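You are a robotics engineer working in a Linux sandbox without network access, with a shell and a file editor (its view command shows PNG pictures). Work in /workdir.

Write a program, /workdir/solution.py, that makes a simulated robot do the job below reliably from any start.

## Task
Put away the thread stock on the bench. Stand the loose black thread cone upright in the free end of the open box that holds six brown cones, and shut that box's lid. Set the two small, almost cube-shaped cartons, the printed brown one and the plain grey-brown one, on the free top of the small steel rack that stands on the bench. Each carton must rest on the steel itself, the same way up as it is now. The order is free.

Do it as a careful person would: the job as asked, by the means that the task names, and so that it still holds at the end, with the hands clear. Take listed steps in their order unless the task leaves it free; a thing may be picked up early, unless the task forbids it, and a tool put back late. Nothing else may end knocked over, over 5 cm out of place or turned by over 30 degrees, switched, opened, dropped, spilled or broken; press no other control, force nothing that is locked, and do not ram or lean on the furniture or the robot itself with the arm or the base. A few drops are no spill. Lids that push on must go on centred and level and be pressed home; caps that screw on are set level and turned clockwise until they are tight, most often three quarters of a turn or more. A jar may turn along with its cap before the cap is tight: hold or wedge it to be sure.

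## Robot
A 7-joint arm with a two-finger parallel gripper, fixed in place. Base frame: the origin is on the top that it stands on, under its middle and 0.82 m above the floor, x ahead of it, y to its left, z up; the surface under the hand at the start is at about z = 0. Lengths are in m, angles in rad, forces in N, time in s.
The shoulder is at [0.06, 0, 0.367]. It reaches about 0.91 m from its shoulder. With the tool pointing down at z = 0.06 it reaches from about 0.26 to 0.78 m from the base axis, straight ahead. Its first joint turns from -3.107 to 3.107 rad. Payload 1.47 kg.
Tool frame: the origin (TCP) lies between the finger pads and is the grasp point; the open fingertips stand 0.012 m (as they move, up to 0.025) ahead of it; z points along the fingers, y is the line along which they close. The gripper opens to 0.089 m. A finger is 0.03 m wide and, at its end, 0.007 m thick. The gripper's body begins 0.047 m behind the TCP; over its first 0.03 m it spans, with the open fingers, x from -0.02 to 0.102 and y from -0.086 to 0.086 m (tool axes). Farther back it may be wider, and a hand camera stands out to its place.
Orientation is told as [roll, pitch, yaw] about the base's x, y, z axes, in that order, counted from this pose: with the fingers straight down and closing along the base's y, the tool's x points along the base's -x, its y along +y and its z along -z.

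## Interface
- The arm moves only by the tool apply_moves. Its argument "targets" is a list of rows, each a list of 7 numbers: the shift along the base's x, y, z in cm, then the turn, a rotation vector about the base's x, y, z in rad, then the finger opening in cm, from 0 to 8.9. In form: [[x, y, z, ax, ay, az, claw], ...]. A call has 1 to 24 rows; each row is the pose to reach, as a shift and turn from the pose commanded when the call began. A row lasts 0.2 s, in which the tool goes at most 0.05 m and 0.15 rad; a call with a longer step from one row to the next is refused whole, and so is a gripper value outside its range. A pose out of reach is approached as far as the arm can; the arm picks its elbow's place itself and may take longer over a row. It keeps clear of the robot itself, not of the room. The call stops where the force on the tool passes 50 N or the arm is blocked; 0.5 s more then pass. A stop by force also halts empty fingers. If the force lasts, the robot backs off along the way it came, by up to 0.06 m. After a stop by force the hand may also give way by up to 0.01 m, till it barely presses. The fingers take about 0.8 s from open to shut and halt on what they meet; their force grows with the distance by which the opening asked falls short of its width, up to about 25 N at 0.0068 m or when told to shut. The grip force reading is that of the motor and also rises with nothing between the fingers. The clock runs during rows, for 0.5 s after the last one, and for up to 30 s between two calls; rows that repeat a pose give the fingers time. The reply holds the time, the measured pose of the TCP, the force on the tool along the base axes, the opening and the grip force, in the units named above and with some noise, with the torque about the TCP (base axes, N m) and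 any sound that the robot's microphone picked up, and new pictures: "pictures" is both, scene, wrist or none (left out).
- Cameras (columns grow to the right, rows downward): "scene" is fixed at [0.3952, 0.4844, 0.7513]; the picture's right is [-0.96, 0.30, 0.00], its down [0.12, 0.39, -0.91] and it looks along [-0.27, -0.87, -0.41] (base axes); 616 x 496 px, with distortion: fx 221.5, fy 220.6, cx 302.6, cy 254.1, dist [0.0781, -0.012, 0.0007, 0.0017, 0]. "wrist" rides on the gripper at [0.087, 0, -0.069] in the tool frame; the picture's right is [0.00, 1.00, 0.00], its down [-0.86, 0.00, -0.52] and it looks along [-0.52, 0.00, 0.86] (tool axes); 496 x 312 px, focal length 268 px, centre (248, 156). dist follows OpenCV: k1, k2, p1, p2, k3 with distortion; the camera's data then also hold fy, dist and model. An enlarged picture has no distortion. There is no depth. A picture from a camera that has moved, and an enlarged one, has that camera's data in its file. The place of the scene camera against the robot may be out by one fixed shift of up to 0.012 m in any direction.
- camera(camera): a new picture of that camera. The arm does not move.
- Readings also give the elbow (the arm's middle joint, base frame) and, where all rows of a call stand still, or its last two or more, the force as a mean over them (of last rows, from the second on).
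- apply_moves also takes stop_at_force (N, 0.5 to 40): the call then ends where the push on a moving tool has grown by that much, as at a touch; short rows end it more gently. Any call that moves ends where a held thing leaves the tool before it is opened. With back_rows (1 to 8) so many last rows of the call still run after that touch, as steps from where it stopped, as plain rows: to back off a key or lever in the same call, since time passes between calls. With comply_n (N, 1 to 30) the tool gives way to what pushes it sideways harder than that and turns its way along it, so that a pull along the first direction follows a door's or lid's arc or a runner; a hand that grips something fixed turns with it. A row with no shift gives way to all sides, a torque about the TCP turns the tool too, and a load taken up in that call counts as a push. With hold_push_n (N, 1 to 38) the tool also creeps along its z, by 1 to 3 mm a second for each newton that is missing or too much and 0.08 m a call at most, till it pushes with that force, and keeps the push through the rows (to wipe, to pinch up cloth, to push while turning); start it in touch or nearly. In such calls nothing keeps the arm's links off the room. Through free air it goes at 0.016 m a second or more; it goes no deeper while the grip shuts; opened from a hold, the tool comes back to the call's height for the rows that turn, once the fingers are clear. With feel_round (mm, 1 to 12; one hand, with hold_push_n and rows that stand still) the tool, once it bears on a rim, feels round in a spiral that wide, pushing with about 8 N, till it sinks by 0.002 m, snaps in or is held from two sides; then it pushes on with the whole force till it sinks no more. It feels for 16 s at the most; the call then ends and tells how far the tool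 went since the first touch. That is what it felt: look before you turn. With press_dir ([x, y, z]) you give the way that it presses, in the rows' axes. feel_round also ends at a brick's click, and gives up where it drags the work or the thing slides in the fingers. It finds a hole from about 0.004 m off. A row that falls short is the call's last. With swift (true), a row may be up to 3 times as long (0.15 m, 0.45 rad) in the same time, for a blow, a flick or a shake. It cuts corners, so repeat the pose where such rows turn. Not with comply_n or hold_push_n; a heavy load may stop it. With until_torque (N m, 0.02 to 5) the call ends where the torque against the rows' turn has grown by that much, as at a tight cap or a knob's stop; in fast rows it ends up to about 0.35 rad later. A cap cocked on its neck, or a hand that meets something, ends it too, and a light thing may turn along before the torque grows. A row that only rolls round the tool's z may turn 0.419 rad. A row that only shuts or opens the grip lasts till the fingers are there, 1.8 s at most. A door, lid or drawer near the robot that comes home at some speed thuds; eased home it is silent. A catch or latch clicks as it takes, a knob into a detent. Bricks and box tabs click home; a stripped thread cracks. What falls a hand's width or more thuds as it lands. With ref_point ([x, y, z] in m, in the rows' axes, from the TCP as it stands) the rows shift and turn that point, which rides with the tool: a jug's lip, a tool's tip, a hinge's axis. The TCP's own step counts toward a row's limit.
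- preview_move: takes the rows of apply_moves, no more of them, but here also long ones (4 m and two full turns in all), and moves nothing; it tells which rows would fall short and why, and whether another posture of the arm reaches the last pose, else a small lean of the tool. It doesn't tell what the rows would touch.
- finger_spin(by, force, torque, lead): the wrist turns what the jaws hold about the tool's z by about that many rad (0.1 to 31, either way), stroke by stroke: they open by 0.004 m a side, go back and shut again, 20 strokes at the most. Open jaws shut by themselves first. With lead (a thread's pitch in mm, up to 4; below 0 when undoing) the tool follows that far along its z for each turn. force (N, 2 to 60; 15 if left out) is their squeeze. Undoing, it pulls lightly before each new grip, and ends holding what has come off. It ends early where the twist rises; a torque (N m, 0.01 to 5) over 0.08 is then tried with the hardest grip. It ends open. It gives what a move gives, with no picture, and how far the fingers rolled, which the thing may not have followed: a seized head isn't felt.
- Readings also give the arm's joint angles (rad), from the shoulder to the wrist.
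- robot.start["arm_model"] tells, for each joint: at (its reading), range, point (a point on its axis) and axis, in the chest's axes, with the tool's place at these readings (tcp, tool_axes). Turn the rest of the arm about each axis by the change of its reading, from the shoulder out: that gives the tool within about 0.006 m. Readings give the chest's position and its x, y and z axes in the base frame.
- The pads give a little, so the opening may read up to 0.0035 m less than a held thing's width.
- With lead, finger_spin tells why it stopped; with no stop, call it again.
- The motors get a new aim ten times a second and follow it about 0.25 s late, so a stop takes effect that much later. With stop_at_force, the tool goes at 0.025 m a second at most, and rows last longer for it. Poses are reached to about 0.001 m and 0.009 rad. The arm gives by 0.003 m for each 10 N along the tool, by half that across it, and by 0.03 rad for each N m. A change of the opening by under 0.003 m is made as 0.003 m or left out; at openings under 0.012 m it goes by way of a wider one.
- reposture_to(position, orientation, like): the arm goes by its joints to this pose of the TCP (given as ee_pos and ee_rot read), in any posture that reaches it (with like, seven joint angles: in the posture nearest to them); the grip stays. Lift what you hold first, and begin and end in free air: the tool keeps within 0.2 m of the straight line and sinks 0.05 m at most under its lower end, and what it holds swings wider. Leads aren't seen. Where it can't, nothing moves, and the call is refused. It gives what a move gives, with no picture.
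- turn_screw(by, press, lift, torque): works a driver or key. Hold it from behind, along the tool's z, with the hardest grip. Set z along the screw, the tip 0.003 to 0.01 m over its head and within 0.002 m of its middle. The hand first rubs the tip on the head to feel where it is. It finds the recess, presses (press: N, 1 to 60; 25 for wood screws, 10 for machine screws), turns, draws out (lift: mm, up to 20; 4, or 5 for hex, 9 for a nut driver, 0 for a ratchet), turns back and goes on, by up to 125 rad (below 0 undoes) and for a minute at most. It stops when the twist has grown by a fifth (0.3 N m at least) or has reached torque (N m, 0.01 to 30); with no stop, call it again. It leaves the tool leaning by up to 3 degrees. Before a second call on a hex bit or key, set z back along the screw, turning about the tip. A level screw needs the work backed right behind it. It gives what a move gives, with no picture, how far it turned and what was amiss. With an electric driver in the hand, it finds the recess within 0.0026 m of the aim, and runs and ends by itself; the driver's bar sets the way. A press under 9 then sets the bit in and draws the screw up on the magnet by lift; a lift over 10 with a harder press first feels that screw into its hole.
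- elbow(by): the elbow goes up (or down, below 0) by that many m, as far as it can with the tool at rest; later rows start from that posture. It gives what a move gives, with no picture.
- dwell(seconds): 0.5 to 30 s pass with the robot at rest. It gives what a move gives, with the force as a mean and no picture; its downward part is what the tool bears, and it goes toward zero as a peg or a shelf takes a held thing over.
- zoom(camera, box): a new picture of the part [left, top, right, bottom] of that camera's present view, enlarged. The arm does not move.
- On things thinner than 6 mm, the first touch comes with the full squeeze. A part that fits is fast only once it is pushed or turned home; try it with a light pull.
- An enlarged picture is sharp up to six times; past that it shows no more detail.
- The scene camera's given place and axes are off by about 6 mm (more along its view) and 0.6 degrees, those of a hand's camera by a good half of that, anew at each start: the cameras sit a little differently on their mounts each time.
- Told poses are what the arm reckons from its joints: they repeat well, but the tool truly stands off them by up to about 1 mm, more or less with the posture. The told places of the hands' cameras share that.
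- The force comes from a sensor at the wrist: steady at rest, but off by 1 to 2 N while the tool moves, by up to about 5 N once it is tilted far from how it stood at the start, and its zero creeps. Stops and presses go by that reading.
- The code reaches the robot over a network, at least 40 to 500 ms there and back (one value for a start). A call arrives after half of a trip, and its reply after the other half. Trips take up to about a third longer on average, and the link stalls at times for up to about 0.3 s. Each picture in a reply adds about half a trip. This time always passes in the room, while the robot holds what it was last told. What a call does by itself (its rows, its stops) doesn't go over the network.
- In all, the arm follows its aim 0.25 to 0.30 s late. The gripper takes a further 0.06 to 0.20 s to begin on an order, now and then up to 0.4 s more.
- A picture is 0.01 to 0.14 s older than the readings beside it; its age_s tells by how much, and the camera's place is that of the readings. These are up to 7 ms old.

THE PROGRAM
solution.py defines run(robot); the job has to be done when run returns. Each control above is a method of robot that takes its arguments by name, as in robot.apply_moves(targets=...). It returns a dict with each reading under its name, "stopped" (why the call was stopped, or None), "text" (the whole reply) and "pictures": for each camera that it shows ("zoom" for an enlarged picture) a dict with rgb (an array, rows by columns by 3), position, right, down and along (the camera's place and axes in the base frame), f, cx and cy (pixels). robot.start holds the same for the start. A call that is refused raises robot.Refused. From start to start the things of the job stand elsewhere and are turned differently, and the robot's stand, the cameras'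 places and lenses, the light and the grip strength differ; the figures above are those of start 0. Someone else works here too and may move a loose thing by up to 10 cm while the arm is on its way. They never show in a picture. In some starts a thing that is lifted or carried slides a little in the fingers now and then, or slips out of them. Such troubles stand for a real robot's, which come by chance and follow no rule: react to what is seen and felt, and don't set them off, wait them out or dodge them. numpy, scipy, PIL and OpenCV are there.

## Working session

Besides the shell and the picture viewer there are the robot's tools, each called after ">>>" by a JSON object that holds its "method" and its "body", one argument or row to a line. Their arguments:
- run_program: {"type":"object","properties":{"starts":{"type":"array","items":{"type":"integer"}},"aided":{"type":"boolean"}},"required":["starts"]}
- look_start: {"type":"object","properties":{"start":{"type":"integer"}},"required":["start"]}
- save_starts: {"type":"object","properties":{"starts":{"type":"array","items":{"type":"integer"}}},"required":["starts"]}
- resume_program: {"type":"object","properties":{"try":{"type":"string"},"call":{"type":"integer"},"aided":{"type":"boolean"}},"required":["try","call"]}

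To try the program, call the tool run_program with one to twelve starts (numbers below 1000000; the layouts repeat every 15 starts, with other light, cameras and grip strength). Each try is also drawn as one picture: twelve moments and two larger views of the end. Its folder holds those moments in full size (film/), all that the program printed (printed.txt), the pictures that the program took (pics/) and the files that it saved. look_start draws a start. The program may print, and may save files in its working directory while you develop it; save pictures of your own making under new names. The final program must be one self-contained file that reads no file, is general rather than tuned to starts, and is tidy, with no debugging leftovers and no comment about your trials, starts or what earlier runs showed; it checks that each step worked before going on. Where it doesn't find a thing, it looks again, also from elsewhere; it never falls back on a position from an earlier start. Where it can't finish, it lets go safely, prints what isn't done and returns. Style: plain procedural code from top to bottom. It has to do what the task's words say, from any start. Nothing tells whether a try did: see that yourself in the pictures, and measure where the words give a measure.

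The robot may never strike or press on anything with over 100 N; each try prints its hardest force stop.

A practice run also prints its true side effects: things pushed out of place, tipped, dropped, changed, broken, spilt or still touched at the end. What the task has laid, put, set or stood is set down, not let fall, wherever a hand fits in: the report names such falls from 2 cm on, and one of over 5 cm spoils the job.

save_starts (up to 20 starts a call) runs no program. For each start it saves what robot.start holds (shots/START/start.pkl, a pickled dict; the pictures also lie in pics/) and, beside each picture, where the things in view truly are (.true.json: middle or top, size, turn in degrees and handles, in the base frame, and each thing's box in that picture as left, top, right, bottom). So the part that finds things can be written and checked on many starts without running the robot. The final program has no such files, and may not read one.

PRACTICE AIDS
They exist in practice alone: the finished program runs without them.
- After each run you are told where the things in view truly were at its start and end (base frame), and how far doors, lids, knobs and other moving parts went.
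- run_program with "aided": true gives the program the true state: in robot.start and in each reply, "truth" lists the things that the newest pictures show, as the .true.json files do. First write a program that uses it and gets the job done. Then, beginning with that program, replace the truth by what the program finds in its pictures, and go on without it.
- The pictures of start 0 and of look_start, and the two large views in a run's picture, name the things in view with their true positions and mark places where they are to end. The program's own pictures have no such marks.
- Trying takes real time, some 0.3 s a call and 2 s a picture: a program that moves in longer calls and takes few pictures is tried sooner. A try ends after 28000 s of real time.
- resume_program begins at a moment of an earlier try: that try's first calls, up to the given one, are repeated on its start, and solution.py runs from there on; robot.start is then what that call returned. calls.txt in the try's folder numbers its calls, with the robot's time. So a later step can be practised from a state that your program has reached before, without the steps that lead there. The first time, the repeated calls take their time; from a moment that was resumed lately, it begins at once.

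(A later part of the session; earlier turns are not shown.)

>>> {"method": "run_program", "body": {
  "starts": [43,60,65,66,67,68,69,70,71,72,73,74],
  "aided": true
}}

```text
start 43: the program ran to its end; ended at 795 s after 288 calls; force stops 0; side effects: none; picture: runs/026_start43/film.png
truly, at the start (base frame, m): thread cone middle [0.6, -0.12, 0.042], turned 90.0 degrees; rack box 4 top [0.53, -0.27, 0.003], turned 90.0 degrees; lid middle [0.53, -0.337, 0.154], turned to 105.0 degrees (shut 0.0, open 130.0); Sitarvik thread box middle [0.198, -0.224, 0.05], turned 6.0 degrees; bench rack shelf top [0.162, -0.49, 0.27], turned 90.0 degrees; grey thread box middle [0.09, -0.22, 0.043], turned 90.0 degrees; thread cone middle [0.53, -0.295, 0.048], turned -122.0 degrees; thread cone middle [0.53, -0.247, 0.048], turned -85.0 degrees
truly, at the end (base frame, m): lid middle [0.53, -0.265, 0.096], turned to -0.0 degrees (shut 0.0, open 130.0); Sitarvik thread box middle [0.173, -0.53, 0.32], turned 90.0 degrees; bench rack shelf top [0.162, -0.49, 0.27], turned 90.0 degrees; grey thread box middle [0.037, -0.262, 0.043], turned 90.0 degrees; Sitarvik box of orange thread middle [0.009, -0.491, 0.318], turned 180.0 degrees; lid middle [-0.15, -0.215, 0.116], turned to -0.0 degrees (shut 0.0, open 130.0); lid middle [0.004, -0.491, 0.366], turned to -0.0 degrees (shut 0.0, open 130.0); Tajuleem box of red thread middle [-0.15, -0.22, 0.057], turned 93.0 degrees; thread cone middle [-0.207, -0.391, 0.147], turned -144.0 degrees; lid middle [-0.189, -0.492, 0.195], turned to -0.0 degrees (shut 0.0, open 130.0); Sitarvik box of blue thread middle [-0.21, -0.49, 0.318], turned -180.0 degrees; Mirtavel box of maroon thread middle [-0.184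, -0.492, 0.147], turned 179.0 degrees; thread cone middle [-0.208, -0.39, 0.048], turned -143.0 degrees; lid middle [-0.215, -0.49, 0.366], turned to -0.0 degrees (shut 0.0, open 130.0); lid middle [-0.19, -0.49, 0.096], turned to -0.0 degrees (shut 0.0, open 130.0); Sitarvik box of green thread middle [-0.185, -0.49, 0.048], turned -180.0 degrees
truly, parts that move: lid turns from 0 (shut) to 130 (open) degrees: 105 at the start, -0 to 105 on the way, -0 at the end; lid turns from 0 (shut) to 130 (open) degrees: 105 at the start, -0 to 105 on the way, -0 at the end; lid turns from 0 (shut) to 130 (open) degrees: -0 at the start, -0 to -0 on the way, -0 at the end; lid turns from 0 (shut) to 130 (open) degrees: -0 at the start, -0 to -0 on the way, -0 at the end; sample drawer slides from 0 (shut) to 320 (open) mm: 0 at the start, 0 to 0 on the way, 0 at the end; lid turns from 0 (shut) to 130 (open) degrees: -0 at the start, -0 to -0 on the way, -0 at the end; lid turns from 0 (shut) to 130 (open) degrees: -0 at the start, -0 to -0 on the way, -0 at the end; stationery drawer slides from 0 (shut) to 320 (open) mm: 0 at the start, 0 to 0 on the way, 0 at the end
s far along as the tool got
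plain grey carton: stopped in row 10: the force on the tool changed by as much as was asked; the commanded pose now lies on the row's line, as far along as the tool got
plain grey carton: stopped in row 13: the force on the tool changed by as much as was asked; the commanded pose now lies on the row's line, as far along as the tool got
plain grey carton: stopped in row 22: the force on the tool changed by as much as was asked; the commanded pose now lies on the row's line, as far along as the tool got
plain grey carton: stopped in row 18: the force on the tool changed by as much as was asked; the commanded pose now lies on the row's line, as far along as the tool got
plain grey carton: stopped in row 5: the force on the tool changed by as much as was asked; the commanded pose now lies on the row's line, as far along as the tool got
Not done: plain grey carton

start 60: the program ran to its end; ended at 353 s after 138 calls; force stops 0; side effects: none; picture: runs/026_start60/film.png
truly, at the start (base frame, m): thread cone middle [0.55, -0.12, 0.042], turned 90.0 degrees; rack box 4 top [0.48, -0.27, 0.003], turned 90.0 degrees; lid middle [0.48, -0.337, 0.154], turned to 105.0 degrees (shut 0.0, open 130.0); Sitarvik thread box middle [0.163, -0.221, 0.05], turned 41.0 degrees; bench rack shelf top [0.112, -0.49, 0.27], turned 90.0 degrees; grey thread box middle [0.04, -0.22, 0.043], turned 90.0 degrees; lid middle [-0.046, -0.49, 0.366], turned to -0.0 degrees (shut 0.0, open 130.0); Sitarvik box of orange thread middle [-0.041, -0.49, 0.318], turned -180.0 degrees; Sitarvik box of blue thread middle [-0.26, -0.49, 0.318], turned -180.0 degrees
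truly, at the end (base frame, m): lid middle [0.48, -0.265, 0.096], turned to -0.0 degrees (shut 0.0, open 130.0); Sitarvik thread box middle [0.121, -0.53, 0.32], turned 90.0 degrees; bench rack shelf top [0.112, -0.49, 0.27], turned 90.0 degrees; grey thread box middle [0.121, -0.408, 0.313], turned 180.0 degrees; lid middle [-0.046, -0.49, 0.366], turned to -0.0 degrees (shut 0.0, open 130.0); Sitarvik box of orange thread middle [-0.041, -0.49, 0.318], turned -180.0 degrees; Sitarvik box of blue thread middle [-0.26, -0.49, 0.318], turned -180.0 degrees
truly, parts that move: lid turns from 0 (shut) to 130 (open) degrees: 105 at the start, -0 to 105 on the way, -0 at the end; lid turns from 0 (shut) to 130 (open) degrees: -0 at the start, -0 to -0 on the way, -0 at the end; lid turns from 0 (shut) to 130 (open) degrees: -0 at the start, -0 to -0 on the way, -0 at the end; lid turns from 0 (shut) to 130 (open) degrees: 105 at the start, -0 to 105 on the way, -0 at the end; lid turns from 0 (shut) to 130 (open) degrees: -0 at the start, -0 to -0 on the way, -0 at the end; lid turns from 0 (shut) to 130 (open) degrees: -0 at the start, -0 to -0 on the way, -0 at the end; lid turns from 0 (shut) to 130 (open) degrees: -0 at the start, -0 to -0 on the way, -0 at the end; sample drawer slides from 0 (shut) to 320 (open) mm: 0 at the start, 0 to 0 on the way, 0 at the end
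The job is done.

start 65: the program ran to its end; ended at 497 s after 199 calls; force stops 0; side effects: none; picture: runs/026_start65/film.png
truly, at the start (base frame, m): thread cone middle [0.55, -0.12, 0.042], turned 90.0 degrees; rack box 4 top [0.48, -0.27, 0.003], turned 90.0 degrees; lid middle [0.48, -0.337, 0.154], turned to 105.0 degrees (shut 0.0, open 130.0); Sitarvik thread box middle [0.225, -0.217, 0.05], turned 127.0 degrees; bench rack shelf top [0.112, -0.49, 0.27], turned 90.0 degrees; grey thread box middle [0.04, -0.22, 0.043], turned 90.0 degrees; lid middle [-0.046, -0.49, 0.366], turned to -0.0 degrees (shut 0.0, open 130.0); Sitarvik box of orange thread middle [-0.041, -0.49, 0.318], turned -180.0 degrees; thread cone middle [-0.064, -0.39, 0.318], turned -143.0 degrees
truly, at the end (base frame, m): lid middle [0.48, -0.265, 0.096], turned to -0.0 degrees (shut 0.0, open 130.0); Sitarvik thread box middle [0.123, -0.53, 0.32], turned 90.0 degrees; bench rack shelf top [0.112, -0.49, 0.27], turned 90.0 degrees; grey thread box middle [0.12, -0.407, 0.313], turned -180.0 degrees; lid middle [-0.046, -0.49, 0.366], turned to -0.0 degrees (shut 0.0, open 130.0); thread cone middle [-0.064, -0.39, 0.318], turned -143.0 degrees; Sitarvik box of orange thread middle [-0.041, -0.49, 0.318], turned -180.0 degrees; lid middle [-0.265, -0.49, 0.366], turned to -0.0 degrees (shut 0.0, open 130.0); Sitarvik box of blue thread middle [-0.26, -0.49, 0.318], turned -180.0 degrees
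truly, parts that move: lid turns from 0 (shut) to 130 (open) degrees: 105 at the start, -0 to 105 on the way, -0 at the end; lid turns from 0 (shut) to 130 (open) degrees: -0 at the start, -0 to -0 on the way, -0 at the end; lid turns from 0 (shut) to 130 (open) degrees: -0 at the start, -0 to -0 on the way, -0 at the end; lid turns from 0 (shut) to 130 (open) degrees: 105 at the start, -0 to 105 on the way, -0 at the end; lid turns from 0 (shut) to 130 (open) degrees: -0 at the start, -0 to -0 on the way, -0 at the end; lid turns from 0 (shut) to 130 (open) degrees: -0 at the start, -0 to -0 on the way, -0 at the end; sample drawer slides from 0 (shut) to 320 (open) mm: 0 at the start, 0 to 0 on the way, 0 at the end; lid turns from 0 (shut) to 130 (open) degrees: 105 at the start, 105 to 105 on the way, 105 at the end
black cone: the black cone does not stand where it should
The job is done.

start 66: the program ran to its end; ended at 434 s after 158 calls; force stops 0; side effects: none; picture: runs/026_start66/film.png
truly, at the start (base frame, m): thread cone middle [0.12, 0.75, 0.042], turned -180.0 degrees; lid middle [0.337, 0.68, 0.154], turned to 105.0 degrees (shut 0.0, open 130.0); Sitarvik thread box middle [0.22, 0.41, 0.05], turned -180.0 degrees; bench rack shelf top [0.49, 0.312, 0.27], turned -180.0 degrees; grey thread box middle [0.201, 0.278, 0.043], turned 8.0 degrees; lid middle [0.49, 0.154, 0.366], turned to -0.0 degrees (shut 0.0, open 130.0); Sitarvik box of orange thread middle [0.49, 0.159, 0.318], turned -90.0 degrees; lid middle [0.49, -0.065, 0.366], turned to -0.0 degrees (shut 0.0, open 130.0); Sitarvik box of blue thread middle [0.49, -0.06, 0.318], turned -90.0 degrees
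truly, at the end (base frame, m): lid middle [0.265, 0.68, 0.096], turned to -0.0 degrees (shut 0.0, open 130.0); Sitarvik thread box middle [0.528, 0.318, 0.32], turned -1.0 degrees; bench rack shelf top [0.49, 0.312, 0.27], turned -180.0 degrees; grey thread box middle [0.407, 0.314, 0.313], turned -90.0 degrees; lid middle [0.49, 0.154, 0.366], turned to -0.0 degrees (shut 0.0, open 130.0); Sitarvik box of orange thread middle [0.49, 0.159, 0.318], turned -90.0 degrees; lid middle [0.49, -0.065, 0.366], turned to -0.0 degrees (shut 0.0, open 130.0); Sitarvik box of blue thread middle [0.49, -0.06, 0.318], turned -90.0 degrees
truly, parts that move: lid turns from 0 (shut) to 130 (open) degrees: 105 at the start, -0 to 105 on the way, -0 at the end; lid turns from 0 (shut) to 130 (open) degrees: -0 at the start, -0 to -0 on the way, -0 at the end; lid turns from 0 (shut) to 130 (open) degrees: -0 at the start, -0 to -0 on the way, -0 at the end; lid turns from 0 (shut) to 130 (open) degrees: -0 at the start, -0 to -0 on the way, -0 at the end; lid turns from 0 (shut) to 130 (open) degrees: -0 at the start, -0 to -0 on the way, -0 at the end; lid turns from 0 (shut) to 130 (open) degrees: 105 at the start, -0 to 105 on the way, -0 at the end; lid turns from 0 (shut) to 130 (open) degrees: -0 at the start, -0 to -0 on the way, -0 at the end; sample drawer slides from 0 (shut) to 320 (open) mm: 0 at the start, 0 to 0 on the way, 0 at the end
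printed brown carton: it does not stand where it should
The job is done.

start 67: the program ran to its end; ended at 534 s after 232 calls; force stops 0; side effects: none; picture: runs/026_start67/film.png
truly, at the start (base frame, m): thread cone middle [0.12, 0.25, 0.042], turned -180.0 degrees; lid middle [0.337, 0.18, 0.154], turned to 105.0 degrees (shut 0.0, open 130.0); Sitarvik thread box middle [0.224, -0.097, 0.05], turned 74.0 degrees; bench rack shelf top [0.49, -0.188, 0.27], turned -180.0 degrees; grey thread box middle [0.21, -0.24, 0.043], turned 171.0 degrees
truly, at the end (base frame, m): lid middle [0.265, 0.18, 0.096], turned to -0.0 degrees (shut 0.0, open 130.0); Sitarvik thread box middle [0.408, -0.177, 0.32], turned -180.0 degrees; bench rack shelf top [0.49, -0.188, 0.27], turned -180.0 degrees; grey thread box middle [0.529, -0.179, 0.313], turned 90.0 degrees; lid middle [0.49, -0.346, 0.366], turned to -0.0 degrees (shut 0.0, open 130.0); Sitarvik box of orange thread middle [0.49, -0.341, 0.318], turned -90.0 degrees; lid middle [0.49, -0.565, 0.366], turned to -0.0 degrees (shut 0.0, open 130.0)
truly, parts that move: lid turns from 0 (shut) to 130 (open) degrees: 105 at the start, -0 to 105 on the way, -0 at the end; lid turns from 0 (shut) to 130 (open) degrees: 105 at the start, -0 to 105 on the way, -0 at the end; lid turns from 0 (shut) to 130 (open) degrees: -0 at the start, -0 to -0 on the way, -0 at the end; lid turns from 0 (shut) to 130 (open) degrees: -0 at the start, -0 to -0 on the way, -0 at the end; lid turns from 0 (shut) to 130 (open) degrees: -0 at the start, -0 to -0 on the way, -0 at the end; lid turns from 0 (shut) to 130 (open) degrees: 105 at the start, 105 to 105 on the way, 105 at the end; lid turns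 from 0 (shut) to 130 (open) degrees: -0 at the start, -0 to -0 on the way, -0 at the end; lid turns from 0 (shut) to 130 (open) degrees: -0 at the start, -0 to -0 on the way, -0 at the end
black cone: the black cone is not between the fingers
The job is done.

start 68: the program ran to its end; ended at 497 s after 235 calls; force stops 0; side effects: none; picture: runs/026_start68/film.png
truly, at the start (base frame, m): thread cone middle [0.55, -0.12, 0.042], turned 90.0 degrees; lid middle [0.48, -0.337, 0.154], turned to 105.0 degrees (shut 0.0, open 130.0); Sitarvik thread box middle [0.219, -0.211, 0.05], turned 171.0 degrees; bench rack shelf top [0.112, -0.49, 0.27], turned 90.0 degrees; grey thread box middle [0.056, -0.222, 0.043], turned 139.0 degrees
truly, at the end (base frame, m): lid middle [0.48, -0.265, 0.096], turned to -0.0 degrees (shut 0.0, open 130.0); Sitarvik thread box middle [0.123, -0.53, 0.32], turned -90.0 degrees; bench rack shelf top [0.112, -0.49, 0.27], turned 90.0 degrees; grey thread box middle [0.121, -0.407, 0.313], turned -180.0 degrees; lid middle [-0.046, -0.49, 0.366], turned to -0.0 degrees (shut 0.0, open 130.0); Sitarvik box of orange thread middle [-0.041, -0.49, 0.318], turned -180.0 degrees; lid middle [-0.265, -0.49, 0.366], turned to -0.0 degrees (shut 0.0, open 130.0); Sitarvik box of blue thread middle [-0.26, -0.49, 0.318], turned -180.0 degrees
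truly, parts that move: lid turns from 0 (shut) to 130 (open) degrees: 105 at the start, -0 to 105 on the way, -0 at the end; lid turns from 0 (shut) to 130 (open) degrees: 105 at the start, -0 to 105 on the way, -0 at the end; lid turns from 0 (shut) to 130 (open) degrees: -0 at the start, -0 to -0 on the way, -0 at the end; lid turns from 0 (shut) to 130 (open) degrees: -0 at the start, -0 to -0 on the way, -0 at the end; lid turns from 0 (shut) to 130 (open) degrees: -0 at the start, -0 to -0 on the way, -0 at the end; lid turns from 0 (shut) to 130 (open) degrees: -0 at the start, -0 to -0 on the way, -0 at the end; lid turns from 0 (shut) to 130 (open) degrees: -0 at the start, -0 to -0 on the way, -0 at the end; lid turns from 0 (shut) to 130 (open) degrees: -0 at the start, -0 to -0 on the way, -0 at the end
printed brown carton: the printed brown carton is not between the fingers
The job is done.

start 69: the program ran to its end; ended at 483 s after 190 calls; force stops 0; side effects: none; picture: runs/026_start69/film.png
truly, at the start (base frame, m): thread cone middle [0.55, -0.12, 0.042], turned 90.0 degrees; rack box 4 top [0.48, -0.27, 0.003], turned 90.0 degrees; lid middle [0.48, -0.337, 0.154], turned to 105.0 degrees (shut 0.0, open 130.0); Sitarvik thread box middle [0.17, -0.224, 0.05], turned -71.0 degrees; bench rack shelf top [0.112, -0.49, 0.27], turned 90.0 degrees; grey thread box middle [0.021, -0.219, 0.043], turned 110.0 degrees
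truly, at the end (base frame, m): lid middle [0.48, -0.265, 0.096], turned to -0.0 degrees (shut 0.0, open 130.0); Sitarvik thread box middle [0.123, -0.528, 0.32], turned -91.0 degrees; bench rack shelf top [0.112, -0.49, 0.27], turned 90.0 degrees; grey thread box middle [0.12, -0.406, 0.313], turned 0.0 degrees; lid middle [-0.046, -0.49, 0.366], turned to -0.0 degrees (shut 0.0, open 130.0); thread cone middle [-0.064, -0.39, 0.318], turned -143.0 degrees; Sitarvik box of orange thread middle [-0.041, -0.49, 0.318], turned 180.0 degrees; lid middle [-0.265, -0.49, 0.366], turned to -0.0 degrees (shut 0.0, open 130.0); Sitarvik box of blue thread middle [-0.26, -0.49, 0.318], turned -180.0 degrees
truly, parts that move: lid turns from 0 (shut) to 130 (open) degrees: 105 at the start, -0 to 105 on the way, -0 at the end; lid turns from 0 (shut) to 130 (open) degrees: 105 at the start, -0 to 105 on the way, -0 at the end; lid turns from 0 (shut) to 130 (open) degrees: -0 at the start, -0 to -0 on the way, -0 at the end; lid turns from 0 (shut) to 130 (open) degrees: -0 at the start, -0 to -0 on the way, -0 at the end; lid turns from 0 (shut) to 130 (open) degrees: -0 at the start, -0 to -0 on the way, -0 at the end; sample drawer slides from 0 (shut) to 320 (open) mm: 0 at the start, 0 to 0 on the way, 0 at the end; lid turns from 0 (shut) to 130 (open) degrees: 105 at the start, 105 to 105 on the way, 105 at the end; lid turns from 0 (shut) to 130 (open) degrees: -0 at the start, -0 to -0 on the way, -0 at the end
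The job is done.

start 70: the program ran to its end; ended at 490 s after 221 calls; force stops 0; side effects: none; picture: runs/026_start70/film.png
truly, at the start (base frame, m): thread cone middle [0.55, -0.12, 0.042], turned 90.0 degrees; lid middle [0.48, -0.337, 0.154], turned to 105.0 degrees (shut 0.0, open 130.0); Sitarvik thread box middle [0.155, -0.23, 0.05], turned -25.0 degrees; bench rack shelf top [0.112, -0.49, 0.27], turned 90.0 degrees; grey thread box middle [0.014, -0.217, 0.043], turned -4.0 degrees
truly, at the end (base frame, m): lid middle [0.48, -0.265, 0.096], turned to -0.0 degrees (shut 0.0, open 130.0); Sitarvik thread box middle [0.124, -0.531, 0.32], turned -90.0 degrees; bench rack shelf top [0.112, -0.49, 0.27], turned 90.0 degrees; grey thread box middle [0.12, -0.408, 0.313], turned 0.0 degrees; lid middle [-0.046, -0.49, 0.366], turned to -0.0 degrees (shut 0.0, open 130.0); Sitarvik box of orange thread middle [-0.041, -0.49, 0.318], turned -180.0 degrees; lid middle [-0.265, -0.49, 0.366], turned to -0.0 degrees (shut 0.0, open 130.0); Sitarvik box of blue thread middle [-0.26, -0.49, 0.318], turned -180.0 degrees
truly, parts that move: lid turns from 0 (shut) to 130 (open) degrees: 105 at the start, -0 to 105 on the way, -0 at the end; lid turns from 0 (shut) to 130 (open) degrees: 105 at the start, -0 to 105 on the way, -0 at the end; lid turns from 0 (shut) to 130 (open) degrees: -0 at the start, -0 to -0 on the way, -0 at the end; lid turns from 0 (shut) to 130 (open) degrees: -0 at the start, -0 to -0 on the way, -0 at the end; lid turns from 0 (shut) to 130 (open) degrees: -0 at the start, -0 to -0 on the way, -0 at the end; lid turns from 0 (shut) to 130 (open) degrees: -0 at the start, -0 to -0 on the way, -0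 at the end; sample drawer slides from 0 (shut) to 320 (open) mm: 0 at the start, 0 to 0 on the way, 0 at the end; lid turns from 0 (shut) to 130 (open) degrees: -0 at the start, -0 to -0 on the way, -0 at the end
printed brown carton: it does not stand where it should
The job is done.

start 71: the program ran to its end; ended at 782 s after 337 calls; force stops 0; side effects: none; picture: runs/026_start71/film.png
truly, at the start (base frame, m): thread cone middle [0.55, -0.12, 0.042], turned 90.0 degrees; lid middle [0.48, -0.337, 0.154], turned to 105.0 degrees (shut 0.0, open 130.0); Sitarvik thread box middle [0.161, -0.218, 0.05], turned 176.0 degrees; bench rack shelf top [0.112, -0.49, 0.27], turned 90.0 degrees; grey thread box middle [0.04, -0.22, 0.043], turned 90.0 degrees
truly, at the end (base frame, m): lid middle [0.48, -0.265, 0.096], turned to -0.0 degrees (shut 0.0, open 130.0); Sitarvik thread box middle [0.124, -0.53, 0.32], turned 90.0 degrees; bench rack shelf top [0.112, -0.49, 0.27], turned 90.0 degrees; grey thread box middle [0.124, -0.408, 0.313], turned 180.0 degrees; lid middle [-0.046, -0.49, 0.366], turned to -0.0 degrees (shut 0.0, open 130.0); thread cone middle [-0.064, -0.39, 0.318], turned -143.0 degrees; Sitarvik box of orange thread middle [-0.041, -0.49, 0.318], turned -180.0 degrees; lid middle [-0.265, -0.49, 0.366], turned to -0.0 degrees (shut 0.0, open 130.0); Sitarvik box of blue thread middle [-0.26, -0.49, 0.318], turned -180.0 degrees
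truly, parts that move: lid turns from 0 (shut) to 130 (open) degrees: 105 at the start, -0 to 105 on the way, -0 at the end; lid turns from 0 (shut) to 130 (open) degrees: 105 at the start, -0 to 105 on the way, -0 at the end; lid turns from 0 (shut) to 130 (open) degrees: -0 at the start, -0 to -0 on the way, -0 at the end; lid turns from 0 (shut) to 130 (open) degrees: -0 at the start, -0 to -0 on the way, -0 at the end; lid turns from 0 (shut) to 130 (open) degrees: -0 at the start, -0 to -0 on the way, -0 at the end; lid turns from 0 (shut) to 130 (open) degrees: -0 at the start, -0 to -0 on the way, -0 at the end; sample drawer slides from 0 (shut) to 320 (open) mm: 0 at the start, 0 to 0 on the way, 0 at the end; lid turns from 0 (shut) to 130 (open) degrees: 105 at the start, 105 to 105 on the way, 105 at the end
black cone: the black cone is not between the fingers
black cone: the black cone is not between the fingers
black cone: the black cone does not stand where it should
plain grey carton: the plain grey carton is not between the fingers
The job is done.

start 72: the program ran to its end; ended at 672 s after 276 calls; force stops 0; side effects: heap box u1 tipped; picture: runs/026_start72/film.png
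truly, at the start (base frame, m): thread cone middle [0.5, -0.12, 0.042], turned 90.0 degrees; rack box 4 top [0.43, -0.27, 0.003], turned 90.0 degrees; lid middle [0.43, -0.337, 0.154], turned to 105.0 degrees (shut 0.0, open 130.0); Sitarvik thread box middle [0.16, -0.22, 0.05], turned 90.0 degrees; bench rack shelf top [0.062, -0.49, 0.27], turned 90.0 degrees; grey thread box middle [0.004, -0.205, 0.043], turned 133.0 degrees; lid middle [-0.096, -0.49, 0.366], turned to -0.0 degrees (shut 0.0, open 130.0); Sitarvik box of orange thread middle [-0.091, -0.49, 0.318], turned -180.0 degrees; lid middle [-0.315, -0.49, 0.366], turned to -0.0 degrees (shut 0.0, open 130.0); Sitarvik box of blue thread middle [-0.31, -0.49, 0.318], turned -180.0 degrees
truly, at the end (base frame, m): lid middle [0.43, -0.265, 0.096], turned to -0.0 degrees (shut 0.0, open 130.0); Sitarvik thread box middle [0.086, -0.569, 0.308], turned -86.0 degrees; bench rack shelf top [0.062, -0.49, 0.27], turned 90.0 degrees; grey thread box middle [0.07, -0.406, 0.313], turned -180.0 degrees; lid middle [-0.096, -0.49, 0.366], turned to -0.0 degrees (shut 0.0, open 130.0); Sitarvik box of orange thread middle [-0.091, -0.49, 0.318], turned -180.0 degrees; lid middle [-0.315, -0.49, 0.366], turned to -0.0 degrees (shut 0.0, open 130.0); Sitarvik box of blue thread middle [-0.31, -0.49, 0.318], turned -180.0 degrees
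truly, parts that move: lid turns from 0 (shut) to 130 (open) degrees: 105 at the start, -0 to 105 on the way, -0 at the end; lid turns from 0 (shut) to 130 (open) degrees: -0 at the start, -0 to -0 on the way, -0 at the end; lid turns from 0 (shut) to 130 (open) degrees: -0 at the start, -0 to -0 on the way, -0 at the end; lid turns from 0 (shut) to 130 (open) degrees: 105 at the start, -0 to 105 on the way, -0 at the end; sample drawer slides from 0 (shut) to 320 (open) mm: 0 at the start, 0 to 0 on the way, 0 at the end; lid turns from 0 (shut) to 130 (open) degrees: -0 at the start, -0 to -0 on the way, -0 at the end; lid turns from 0 (shut) to 130 (open) degrees: -0 at the start, -0 to -0 on the way, -0 at the end; stationery drawer slides from 0 (shut) to 320 (open) mm: 0 at the start, 0 to 0 on the way, 0 at the end
printed brown carton: the printed brown carton is not between the fingers
printed brown carton: the printed brown carton is not between the fingers
printed brown carton: there is no clear way
printed brown carton: there is no clear way
printed brown carton: there is no clear way
printed brown carton: the printed brown carton is not between the fingers
printed brown carton: there is no clear way
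printed brown carton: the printed brown carton is not between the fingers
Not done: printed brown carton

start 73: the program ran to its end; ended at 517 s after 212 calls; force stops 0; side effects: none; picture: runs/026_start73/film.png
truly, at the start (base frame, m): thread cone middle [0.6, -0.12, 0.042], turned 90.0 degrees; rack box 4 top [0.53, -0.27, 0.003], turned 90.0 degrees; lid middle [0.53, -0.337, 0.154], turned to 105.0 degrees (shut 0.0, open 130.0); Sitarvik thread box middle [0.198, -0.224, 0.05], turned 6.0 degrees; bench rack shelf top [0.162, -0.49, 0.27], turned 90.0 degrees; grey thread box middle [0.09, -0.22, 0.043], turned 90.0 degrees; lid middle [0.004, -0.49, 0.366], turned to -0.0 degrees (shut 0.0, open 130.0); Sitarvik box of orange thread middle [0.009, -0.49, 0.318], turned -180.0 degrees
truly, at the end (base frame, m): lid middle [0.53, -0.265, 0.096], turned to -0.0 degrees (shut 0.0, open 130.0); Sitarvik thread box middle [0.172, -0.53, 0.32], turned -90.0 degrees; bench rack shelf top [0.162, -0.49, 0.27], turned 90.0 degrees; grey thread box middle [0.171, -0.406, 0.313], turned -180.0 degrees; lid middle [0.004, -0.49, 0.366], turned to -0.0 degrees (shut 0.0, open 130.0); Sitarvik box of orange thread middle [0.009, -0.49, 0.318], turned -180.0 degrees; lid middle [-0.215, -0.49, 0.366], turned to -0.0 degrees (shut 0.0, open 130.0); Sitarvik box of blue thread middle [-0.21, -0.49, 0.318], turned -180.0 degrees
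truly, parts that move: lid turns from 0 (shut) to 130 (open) degrees: 105 at the start, -0 to 105 on the way, -0 at the end; lid turns from 0 (shut) to 130 (open) degrees: -0 at the start, -0 to -0 on the way, -0 at the end; lid turns from 0 (shut) to 130 (open) degrees: -0 at the start, -0 to -0 on the way, -0 at the end; lid turns from 0 (shut) to 130 (open) degrees: -0 at the start, -0 to -0 on the way, -0 at the end; lid turns from 0 (shut) to 130 (open) degrees: 105 at the start, -0 to 105 on the way, -0 at the end; lid turns from 0 (shut) to 130 (open) degrees: -0 at the start, -0 to -0 on the way, -0 at the end; sample drawer slides from 0 (shut) to 320 (open) mm: 0 at the start, 0 to 0 on the way, 0 at the end; lid turns from 0 (shut) to 130 (open) degrees: -0 at the start, -0 to -0 on the way, -0 at the end
plain grey carton: the plain grey carton is not between the fingers
plain grey carton: the plain grey carton is not between the fingers
The job is done.

start 74: the program ran to its end; ended at 386 s after 148 calls; force stops 0; side effects: none; picture: runs/026_start74/film.png
truly, at the start (base frame, m): thread cone middle [0.55, -0.12, 0.042], turned 90.0 degrees; rack box 4 top [0.48, -0.27, 0.003], turned 90.0 degrees; lid middle [0.48, -0.337, 0.154], turned to 105.0 degrees (shut 0.0, open 130.0); Sitarvik thread box middle [0.228, -0.214, 0.05], turned -98.0 degrees; bench rack shelf top [0.112, -0.49, 0.27], turned 90.0 degrees; grey thread box middle [0.04, -0.22, 0.043], turned 90.0 degrees; lid middle [-0.046, -0.49, 0.366], turned to -0.0 degrees (shut 0.0, open 130.0); Sitarvik box of orange thread middle [-0.041, -0.49, 0.318], turned -180.0 degrees
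truly, at the end (base frame, m): lid middle [0.48, -0.265, 0.096], turned to -0.0 degrees (shut 0.0, open 130.0); Sitarvik thread box middle [0.122, -0.529, 0.32], turned -91.0 degrees; bench rack shelf top [0.112, -0.49, 0.27], turned 90.0 degrees; grey thread box middle [0.122, -0.406, 0.313], turned -180.0 degrees; lid middle [-0.046, -0.49, 0.366], turned to -0.0 degrees (shut 0.0, open 130.0); Sitarvik box of orange thread middle [-0.041, -0.49, 0.318], turned -180.0 degrees; Sitarvik box of blue thread middle [-0.26, -0.49, 0.318], turned -180.0 degrees
truly, parts that move: lid turns from 0 (shut) to 130 (open) degrees: 105 at the start, -0 to 105 on the way, -0 at the end; lid turns from 0 (shut) to 130 (open) degrees: -0 at the start, -0 to -0 on the way, -0 at the end; lid turns from 0 (shut) to 130 (open) degrees: -0 at the start, -0 to -0 on the way, -0 at the end; lid turns from 0 (shut) to 130 (open) degrees: 105 at the start, -0 to 105 on the way, -0 at the end; lid turns from 0 (shut) to 130 (open) degrees: -0 at the start, -0 to -0 on the way, -0 at the end; lid turns from 0 (shut) to 130 (open) degrees: -0 at the start, -0 to -0 on the way, -0 at the end; lid turns from 0 (shut) to 130 (open) degrees: -0 at the start, -0 to -0 on the way, -0 at the end; sample drawer slides from 0 (shut) to 320 (open) mm: 0 at the start, 0 to 0 on the way, 0 at the end
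The job is done.
```

```bash
cd /workdir; grep -c -E "BUMPED|blocked|fell short" runs/026*/log.txt | tr '\n' ' '; echo; python3 - <<'E'
import re
L=open('/workdir/runs/026_start43/log.txt').read().split('\n')
i=[k for k,l in enumerate(L) if l.startswith('> plan_carton') and 'grey' in l]
print(i)
for l in L[i[1]:]:
    if l.startswith('  ['):
        if 'stopped' in l: print(re.sub(r' J=\[.*?\]','',l)[:200])
    elif l.startswith('> route'): pass
    elif l.startswith('> find_things'): print(l[:330])
    else: print(l[:230])
E
```

```text
runs/026_start43/log.txt:1 runs/026_start60/log.txt:0 runs/026_start65/log.txt:0 runs/026_start66/log.txt:0 runs/026_start67/log.txt:0 runs/026_start68/log.txt:0 runs/026_start69/log.txt:0 runs/026_start70/log.txt:0 runs/026_start71/log.txt:0 runs/026_start72/log.txt:0 runs/026_start73/log.txt:0 runs/026_start74/log.txt:0 
[172, 202, 241, 267, 300, 330, 360, 385, 419]
> plan_carton (2.9s) ('plain grey carton', np.float64(0.0027), '[ 0.0907 -0.2196  0.06  ] head=-90 lean=-0.00 J=[ 0.01 -0.05  0.13]', array([-0.,  0., -0.]), array([-0.,  0., -0.]))
> confirm_outline (0.6s) ({'score': 0.7687996625900269, 'top': array([ 0.0907, -0.2206,  0.081 ]), 'angle': np.float64(-1.5748032179352083)}, array([ 0.   , -0.001,  0.   ]))
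      TRUTH grey thread box ([0.037, -0.262, 0.043], 90.0, 0, None)
> confirm_outline SETBACK it does not stand where it should
plain grey carton: it does not stand where it should
> find_things (0.6s) (6, array([ 0.001 , -0.0028, -0.0091, -0.0076, -0.001 , -0.0019]), {'plain grey carton': {'score': 1.173049509525299, 'top': array([ 0.038 , -0.2613,  0.081 ]), 'angle': np.float64(-1.5707963267948966)}, 'other cones': [array([ 0.7107, -0.1601,  0.107 ]), array([ 0.7212, -0.2396,  0.107 ])]})
> plan_carton (3.5s) ('plain grey carton', np.float64(-0.0611), '[ 0.038  -0.2613  0.06  ] head=-90 lean=-0.00 J=[-0.01  0.02 -0.08]', array([-0.,  0., -0.]), array([-0.,  0., -0.]))
  [161] t=451.8 pos=[0.0381, -0.2639, 0.311] rot=[-0.007, -0.076, 1.569] F=[-0.2, 0.5, 1.1] w=0.0888 g=0.0  stopped in row 2: the force on the tool changed by as much as was asked; the commanded pose 
plain grey carton: stopped in row 2: the force on the tool changed by as much as was asked; the commanded pose now lies on the row's line, as far along as the tool got
> find_things (0.3s) (4, array([ 0.001 , -0.0028, -0.0091, -0.0076, -0.001 , -0.0019]), {'plain grey carton': {'score': 1.214328110218048, 'top': array([ 0.036 , -0.2618,  0.081 ]), 'angle': np.float64(-1.5707963267948966)}, 'other cones': [array([ 0.7107, -0.1601,  0.107 ]), array([ 0.7212, -0.2396,  0.107 ])]})
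> plan_carton (3.4s) ('plain grey carton', np.float64(-0.0646), '[ 0.036  -0.2618  0.06  ] head=-90 lean=0.30 J=[-0.06  0.49 -0.03]', array([-0.,  0., -0.]), array([-0.,  0., -0.]))
  [178] t=498.0 pos=[0.0361, -0.3064, 0.3325] rot=[0.003, -0.281, 1.574] F=[-0.8, 1.3, 2.6] w=0.0888 g=0.1  stopped in row 10: the force on the tool changed by as much as was asked; the commanded pose
plain grey carton: stopped in row 10: the force on the tool changed by as much as was asked; the commanded pose now lies on the row's line, as far along as the tool got
> find_things (0.3s) (6, array([ 0.001 , -0.0028, -0.0091, -0.0076, -0.001 , -0.0019]), {'plain grey carton': {'score': 1.1891891062259674, 'top': array([ 0.0363, -0.2619,  0.081 ]), 'angle': np.float64(-1.562069680534925)}, 'other cones': [array([ 0.7107, -0.1601,  0.107 ]), array([ 0.7212, -0.2396,  0.107 ])]})
> plan_carton (3.6s) ('plain grey carton', np.float64(-0.0691), '[ 0.0361 -0.2419  0.06  ] head=-90 lean=-0.00 J=[-0.   -0.01 -0.1 ]', array([-0.,  0., -0.]), array([-0.,  0., -0.]))
> confirm_outline (0.6s) ({'score': 0.774671196937561, 'top': array([ 0.0373, -0.2624,  0.081 ]), 'angle': np.float64(-1.5748032179352085)}, array([ 0.001 , -0.0005,  0.    ]))
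  [204] t=568.5 pos=[0.0366, -0.242, 0.1774] rot=[0.002, 0.003, 1.578] F=[0.4, 1.5, 0.0] w=0.0888 g=0.1  stopped in row 10: the force on the tool changed by as much as was asked; the commanded pose no
plain grey carton: stopped in row 10: the force on the tool changed by as much as was asked; the commanded pose now lies on the row's line, as far along as the tool got
> find_things (0.3s) (4, array([ 0.001 , -0.0028, -0.0091, -0.0076, -0.001 , -0.0019]), {'plain grey carton': {'score': 1.1717715859413147, 'top': array([ 0.0355, -0.262 ,  0.081 ]), 'angle': np.float64(-1.579522973054868)}, 'other cones': [array([ 0.7107, -0.1601,  0.107 ]), array([ 0.7212, -0.2396,  0.107 ])]})
> plan_carton (3.3s) ('plain grey carton', np.float64(-0.0691), '[ 0.0354 -0.282   0.06  ] head=-90 lean=-0.00 J=[ 0.    0.06 -0.08]', array([-0.,  0., -0.]), array([-0.,  0., -0.]))
  [221] t=618.1 pos=[0.0353, -0.2835, 0.3085] rot=[-0.01, -0.047, 1.566] F=[-0.2, 0.5, 1.5] w=0.0888 g=0.2  stopped in row 13: the force on the tool changed by as much as was asked; the commanded pose
plain grey carton: stopped in row 13: the force on the tool changed by as much as was asked; the commanded pose now lies on the row's line, as far along as the tool got
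  [222] t=621.8 pos=[0.0354, -0.2821, 0.3604] rot=[-0.009, -0.068, 1.564] F=[0.4, 0.1, 0.0] w=0.0888 g=0.1  stopped in row 14: the arm was blocked (arm near the robot's body); the commanded pose is no
> find_things (0.3s) (6, array([ 0.001 , -0.0028, -0.0091, -0.0076, -0.001 , -0.0019]), {'plain grey carton': {'score': 1.1736891269683838, 'top': array([ 0.0361, -0.2611,  0.081 ]), 'angle': np.float64(-1.5707963267948966)}, 'other cones': [array([ 0.7107, -0.1601,  0.107 ]), array([ 0.7212, -0.2396,  0.107 ])]})
> plan_carton (3.3s) ('plain grey carton', np.float64(-0.0726), '[ 0.0361 -0.2411  0.06  ] head=-90 lean=0.30 J=[-0.07  0.46 -0.03]', array([-0.,  0., -0.]), array([-0.,  0., -0.]))
  [242] t=673.1 pos=[0.0363, -0.2865, 0.3319] rot=[0.003, -0.274, 1.571] F=[-0.6, 0.7, 2.6] w=0.0888 g=0.0  stopped in row 22: the force on the tool changed by as much as was asked; the commanded pose
plain grey carton: stopped in row 22: the force on the tool changed by as much as was asked; the commanded pose now lies on the row's line, as far along as the tool got
> find_things (0.3s) (4, array([ 0.001 , -0.0028, -0.0091, -0.0076, -0.001 , -0.0019]), {'plain grey carton': {'score': 1.1840645968914032, 'top': array([ 0.0355, -0.2616,  0.081 ]), 'angle': np.float64(1.5620696805349295)}, 'other cones': [array([ 0.7107, -0.1601,  0.107 ]), array([ 0.7212, -0.2396,  0.107 ])]})
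> plan_carton (3.8s) ('plain grey carton', np.float64(-0.0726), '[ 0.0353 -0.2816  0.06  ] head=-90 lean=0.30 J=[-0.05  0.53 -0.03]', array([-0.,  0., -0.]), array([-0.,  0., -0.]))
  [260] t=723.2 pos=[0.0354, -0.3265, 0.3331] rot=[0.0, -0.281, 1.56] F=[-0.2, -0.1, 0.7] w=0.0888 g=0.0  stopped in row 18: the force on the tool changed by as much as was asked; the commanded pose n
plain grey carton: stopped in row 18: the force on the tool changed by as much as was asked; the commanded pose now lies on the row's line, as far along as the tool got
> find_things (0.4s) (6, array([ 0.001 , -0.0028, -0.0091, -0.0076, -0.001 , -0.0019]), {'plain grey carton': {'score': 1.2109318971633911, 'top': array([ 0.0362, -0.2614,  0.081 ]), 'angle': np.float64(-1.562069680534925)}, 'other cones': [array([ 0.7107, -0.1601,  0.107 ]), array([ 0.7212, -0.2396,  0.107 ])]})
> plan_carton (3.7s) ('plain grey carton', np.float64(-0.0728), '[ 0.0362 -0.2614  0.06  ] head=90 lean=-0.00 J=[0.01 0.02 3.04]', array([-0.,  0., -0.]), array([-0.,  0., -0.]))
> confirm_outline (0.7s) ({'score': 0.7234822511672974, 'top': array([ 0.0377, -0.2613,  0.081 ]), 'angle': np.float64(-1.5748032179352085)}, array([0.0015, 0.    , 0.    ]))
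> confirm_outline (0.5s) ({'score': 0.6991283893585205, 'top': array([ 0.0372, -0.2609,  0.081 ]), 'angle': np.float64(-1.5788101090755202)}, array([-0.0005,  0.0005,  0.    ]))
  [286] t=787.7 pos=[0.0381, -0.2612, 0.1224] rot=[-0.002, 0.002, -1.574] F=[0.5, 0.3, 1.4] w=0.0888 g=0.8  stopped in row 5: the force on the tool changed by as much as was asked; the commanded pose 
plain grey carton: stopped in row 5: the force on the tool changed by as much as was asked; the commanded pose now lies on the row's line, as far along as the tool got
Not done: plain grey carton
```

```bash
cd /workdir; python3 - <<'E'
import re
L=open('/workdir/runs/026_start72/log.txt').read().split('\n')
i=[k for k,l in enumerate(L) if l.startswith('> plan_carton') and 'printed' in l]
print(i)
for l in L[i[1]:i[1]+130]:
    if l.startswith('  ['):
        if 'stopped' in l or 'g=1' in l: print(re.sub(r' J=\[.*?\]','',l)[:170])
    elif l.startswith('> find_things'): print(l[:330])
    else: print(l[:200])
E
```

```text
[142, 144, 192, 232, 282, 337, 381]
> plan_carton (1.2s) ('printed brown carton', np.float64(0.0142), '[ 0.1603 -0.2199  0.075 ] head=1 lean=-0.00 J=[ 0.    0.07 -1.15]', array([-0.,  0., -0.]), array([-0.,  0., -0.]))
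> route (0.4s) (np.float64(0.253), [0.03, 0.02, 0.03])
> confirm_outline (1.0s) ({'score': 0.7509037256240845, 'top': array([ 0.1612, -0.2204,  0.096 ]), 'angle': np.float64(-0.004006891140309653)}, array([ 0.001 , -0.0005,  0.    ]))
> confirm_outline (1.0s) ({'score': 0.7127892971038818, 'top': array([ 0.1602, -0.2204,  0.096 ]), 'angle': np.float64(0.018166156499293415)}, array([-0.001,  0.   ,  0.   ]))
  [97] t=242.5 pos=[0.1608, -0.2204, 0.0751] rot=[-0.003, -0.002, -3.122] F=[-0.3, 0.6, 0.8] w=0.0744 g=11.7  
  [98] t=245.2 pos=[0.1609, -0.2208, 0.1953] rot=[-0.001, -0.002, -3.12] F=[-0.4, 0.1, -2.2] w=0.0744 g=11.4  
      TRUTH Sitarvik thread box ([0.16, -0.221, 0.17], 90.0, 0, None)
> route (0.6s) (np.float64(0.415), [0.03, 0.014, 0.02])
  [99] t=249.0 pos=[0.1606, -0.2206, 0.4151] rot=[-0.286, -0.12, -3.108] F=[-0.2, 0.2, -2.6] w=0.0744 g=11.4  
      TRUTH Sitarvik thread box ([0.157, -0.214, 0.391], 89.0, 18, None)
  [100] t=252.8 pos=[0.0734, -0.5299, 0.4149] rot=[-0.005, 0.002, -3.138] F=[0.0, 0.3, -2.2] w=0.0744 g=11.8  
      TRUTH Sitarvik thread box ([0.073, -0.53, 0.39], 89.0, 0, None)
  [101] t=254.2 pos=[0.0729, -0.5297, 0.4148] rot=[-0.005, 0.0, -3.138] F=[-0.4, 0.3, -2.5] w=0.0744 g=11.4  
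  [102] t=257.4 pos=[0.0736, -0.5303, 0.3883] rot=[-0.002, 0.0, -3.138] F=[0.4, 0.3, 1.3] w=0.0705 g=1.2  stopped in row 13: the force on the tool changed by as much as w
      TRUTH Sitarvik thread box ([0.074, -0.53, 0.32], 92.0, 0, None)
> set_down SETBACK the printed brown carton is not between the fingers
printed brown carton: the printed brown carton is not between the fingers
> route (0.4s) (np.float64(0.567), [0.03, 0.03, 0.03])
> route (0.4s) (np.float64(0.568), [0.03, 0.03, 0.03])
> route (0.4s) (np.float64(0.568), [0.03, 0.03, 0.03])
> route (0.4s) (np.float64(0.567), [0.03, 0.03, 0.03])
> route (0.4s) (np.float64(0.565), [0.03, 0.03, 0.03])
> route (0.4s) (np.float64(0.566), [0.03, 0.03, 0.03])
> find_things (1.4s) (6, array([-0.0025,  0.0017,  0.008 , -0.0038, -0.0027,  0.0065]), {'printed brown carton': {'score': 1.2065832018852234, 'top': array([ 0.0745, -0.5309,  0.366 ]), 'angle': np.float64(0.026179938779917165)}, 'other cones': [array([ 0.6117, -0.1599,  0.107 ]), array([ 0.6207, -0.2394,  0.107 ])]})
> plan_carton (1.1s) ('printed brown carton', np.float64(0.0138), '[ 0.0745 -0.5309  0.345 ] head=2 lean=-0.00 J=[ 0.    1.2  -1.57]', array([-0.,  0., -0.]), array([-0.,  0., -0.]))
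> route (0.4s) (np.float64(0.565), [0.03, 0.006, 0.014])
> confirm_outline (0.9s) ({'score': 0.6937938928604126, 'top': array([ 0.0745, -0.5309,  0.366 ]), 'angle': np.float64(0.04835298641952024)}, array([0., 0., 0.]))
> confirm_outline (0.9s) ({'score': 0.6927995681762695, 'top': array([ 0.0725, -0.5304,  0.366 ]), 'angle': np.float64(0.04434609527920836)}, array([-0.002 ,  0.0005,  0.    ]))
  [128] t=320.6 pos=[0.0729, -0.5305, 0.3445] rot=[-0.002, 0.002, -3.099] F=[-0.3, 0.8, 0.2] w=0.0744 g=10.3  
  [129] t=323.1 pos=[0.0731, -0.5308, 0.4574] rot=[0.001, 0.002, -3.1] F=[0.0, 0.3, -0.1] w=0.0687 g=0.0  stopped in row 9: the held thing left the tool; the commanded po
      TRUTH Sitarvik thread box ([0.074, -0.523, 0.32], 94.0, 0, None)
printed brown carton: the printed brown carton is not between the fingers
> route (0.3s) (np.float64(0.583), [0.03, 0.03, 0.03])
> route (0.4s) (np.float64(0.584), [0.03, 0.03, 0.03])
  [137] t=343.4 pos=[0.1198, -0.4083, 0.5836] rot=[-0.332, 0.422, -0.113] F=[-0.2, 0.1, -0.3] w=0.0 g=19.9  
> route (0.3s) (np.float64(0.584), [0.03, 0.03, 0.03])
> route (0.4s) (np.float64(0.583), [0.03, 0.03, 0.03])
> route (0.4s) (np.float64(0.58), [0.03, 0.03, 0.03])
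> route (0.4s) (np.float64(0.58), [0.03, 0.03, 0.03])
> find_things (1.0s) (6, array([-0.0025,  0.0017,  0.008 , -0.0038, -0.0027,  0.0065]), {'printed brown carton': {'score': 1.1726431250572205, 'top': array([ 0.0749, -0.5238,  0.366 ]), 'angle': np.float64(0.05235987755983218)}, 'other cones': [array([ 0.6117, -0.1599,  0.107 ]), array([ 0.6207, -0.2394,  0.107 ])]})
> plan_carton (1.0s) ('printed brown carton', np.float64(0.0165), '[ 0.0749 -0.5238  0.345 ] head=-177 lean=-0.00 J=[0.   1.19 1.54]', array([-0.,  0., -0.]), array([-0.,  0., -0.]))
> route (0.4s) (np.float64(0.58), [0.03, 0.02, 0.02])
> confirm_outline (0.9s) ({'score': 0.7242966890335083, 'top': array([ 0.0749, -0.5233,  0.366 ]), 'angle': np.float64(0.0658062789394636)}, array([-0.    ,  0.0005,  0.    ]))
> confirm_outline (0.9s) ({'score': 0.7578284740447998, 'top': array([ 0.0754, -0.5233,  0.366 ]), 'angle': np.float64(0.07052603405912337)}, array([0.0005, 0.    , 0.    ]))
  [154] t=379.9 pos=[0.0752, -0.5229, 0.3447] rot=[0.004, 0.004, 0.068] F=[-0.1, -0.1, 0.3] w=0.0741 g=11.3  
  [155] t=382.7 pos=[0.0752, -0.5229, 0.4645] rot=[0.004, 0.004, 0.068] F=[0.0, 0.3, -2.4] w=0.0741 g=10.9  
      TRUTH Sitarvik thread box ([0.074, -0.523, 0.44], 94.0, 0, None)
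> route (0.4s) (np.float64(0.464), [0.02, -0.01, 0.02])
printed brown carton: there is no clear way
  [156] t=388.5 pos=[0.075, -0.5229, 0.5634] rot=[0.004, 0.004, 0.068] F=[-0.1, 0.2, -2.5] w=0.0741 g=10.8  
      TRUTH Sitarvik thread box ([0.074, -0.523, 0.539], 94.0, 0, None)
  [157] t=389.4 pos=[0.075, -0.523, 0.5645] rot=[0.005, 0.004, 0.068] F=[0.0, 0.3, -2.6] w=0.0741 g=10.4  
> route (0.4s) (np.float64(0.564), [0.02, 0.02, 0.02])
  [158] t=391.7 pos=[0.0759, -0.5226, 0.4641] rot=[0.004, 0.004, 0.068] F=[-0.1, 0.2, -2.3] w=0.0741 g=11.2  
      TRUTH Sitarvik thread box ([0.074, -0.523, 0.439], 94.0, 0, None)
  [159] t=396.8 pos=[0.0754, -0.5232, 0.4018] rot=[0.004, 0.004, 0.068] F=[-0.2, 0.1, -2.2] w=0.0741 g=10.8  
      TRUTH Sitarvik thread box ([0.074, -0.523, 0.377], 94.0, 0, None)
  [160] t=401.8 pos=[0.0754, -0.5226, 0.3445] rot=[0.004, 0.004, 0.068] F=[-0.2, 0.4, -1.9] w=0.0741 g=11.1  stopped in row 22: the force on the tool changed by as much a
      TRUTH Sitarvik thread box ([0.074, -0.523, 0.32], 94.0, 0, None)
  [163] t=408.2 pos=[0.0748, -0.5224, 0.4147] rot=[0.004, 0.004, 0.068] F=[0.0, 0.3, 0.1] w=0.0 g=16.3  
> route (0.4s) (np.float64(0.545), [0.014, 0.014, 0.03])
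  [164] t=409.7 pos=[0.075, -0.5223, 0.4148] rot=[0.004, 0.004, 0.068] F=[0.1, 0.2, 0.2] w=0.0 g=16.5  
  [165] t=412.0 pos=[-0.0061, -0.3896, 0.5444] rot=[-0.22, 0.435, -0.389] F=[0.0, 0.1, -0.3] w=0.0 g=16.6  
  [166] t=412.9 pos=[-0.0058, -0.39, 0.5444] rot=[-0.218, 0.434, -0.388] F=[0.1, 0.1, -0.1] w=0.0 g=16.4  
> route (0.3s) (np.float64(0.545), [0.03, 0.03, 0.03])
  [167] t=415.2 pos=[0.1208, -0.3936, 0.5454] rot=[-0.255, 0.426, -0.071] F=[-0.4, 0.6, 0.0] w=0.0 g=16.2  
  [168] t=416.1 pos=[0.1205, -0.3936, 0.5458] rot=[-0.256, 0.426, -0.073] F=[-0.2, 0.3, -0.1] w=0.0 g=16.3  
> route (0.4s) (np.float64(0.546), [0.03, 0.03, 0.03])
  [169] t=418.4 pos=[0.2419, -0.3519, 0.5444] rot=[-0.213, 0.435, 0.26] F=[-0.2, 0.3, -0.3] w=0.0 g=16.7  
  [170] t=419.8 pos=[0.2423, -0.3517, 0.5447] rot=[-0.213, 0.433, 0.258] F=[-0.3, 0.2, 0.0] w=0.0 g=16.6  
  [171] t=420.7 pos=[0.2421, -0.3517, 0.5448] rot=[-0.215, 0.433, 0.259] F=[-0.1, 0.2, 0.0] w=0.0 g=16.1  
> route (0.4s) (np.float64(0.545), [0.03, 0.03, 0.03])
  [172] t=422.8 pos=[0.2403, -0.4458, 0.542] rot=[-0.059, 0.44, 0.257] F=[-0.2, 0.3, -0.1] w=0.0 g=16.3  
  [173] t=423.7 pos=[0.2406, -0.4455, 0.542] rot=[-0.061, 0.441, 0.258] F=[-0.2, 0.3, -0.2] w=0.0 g=16.3  
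```

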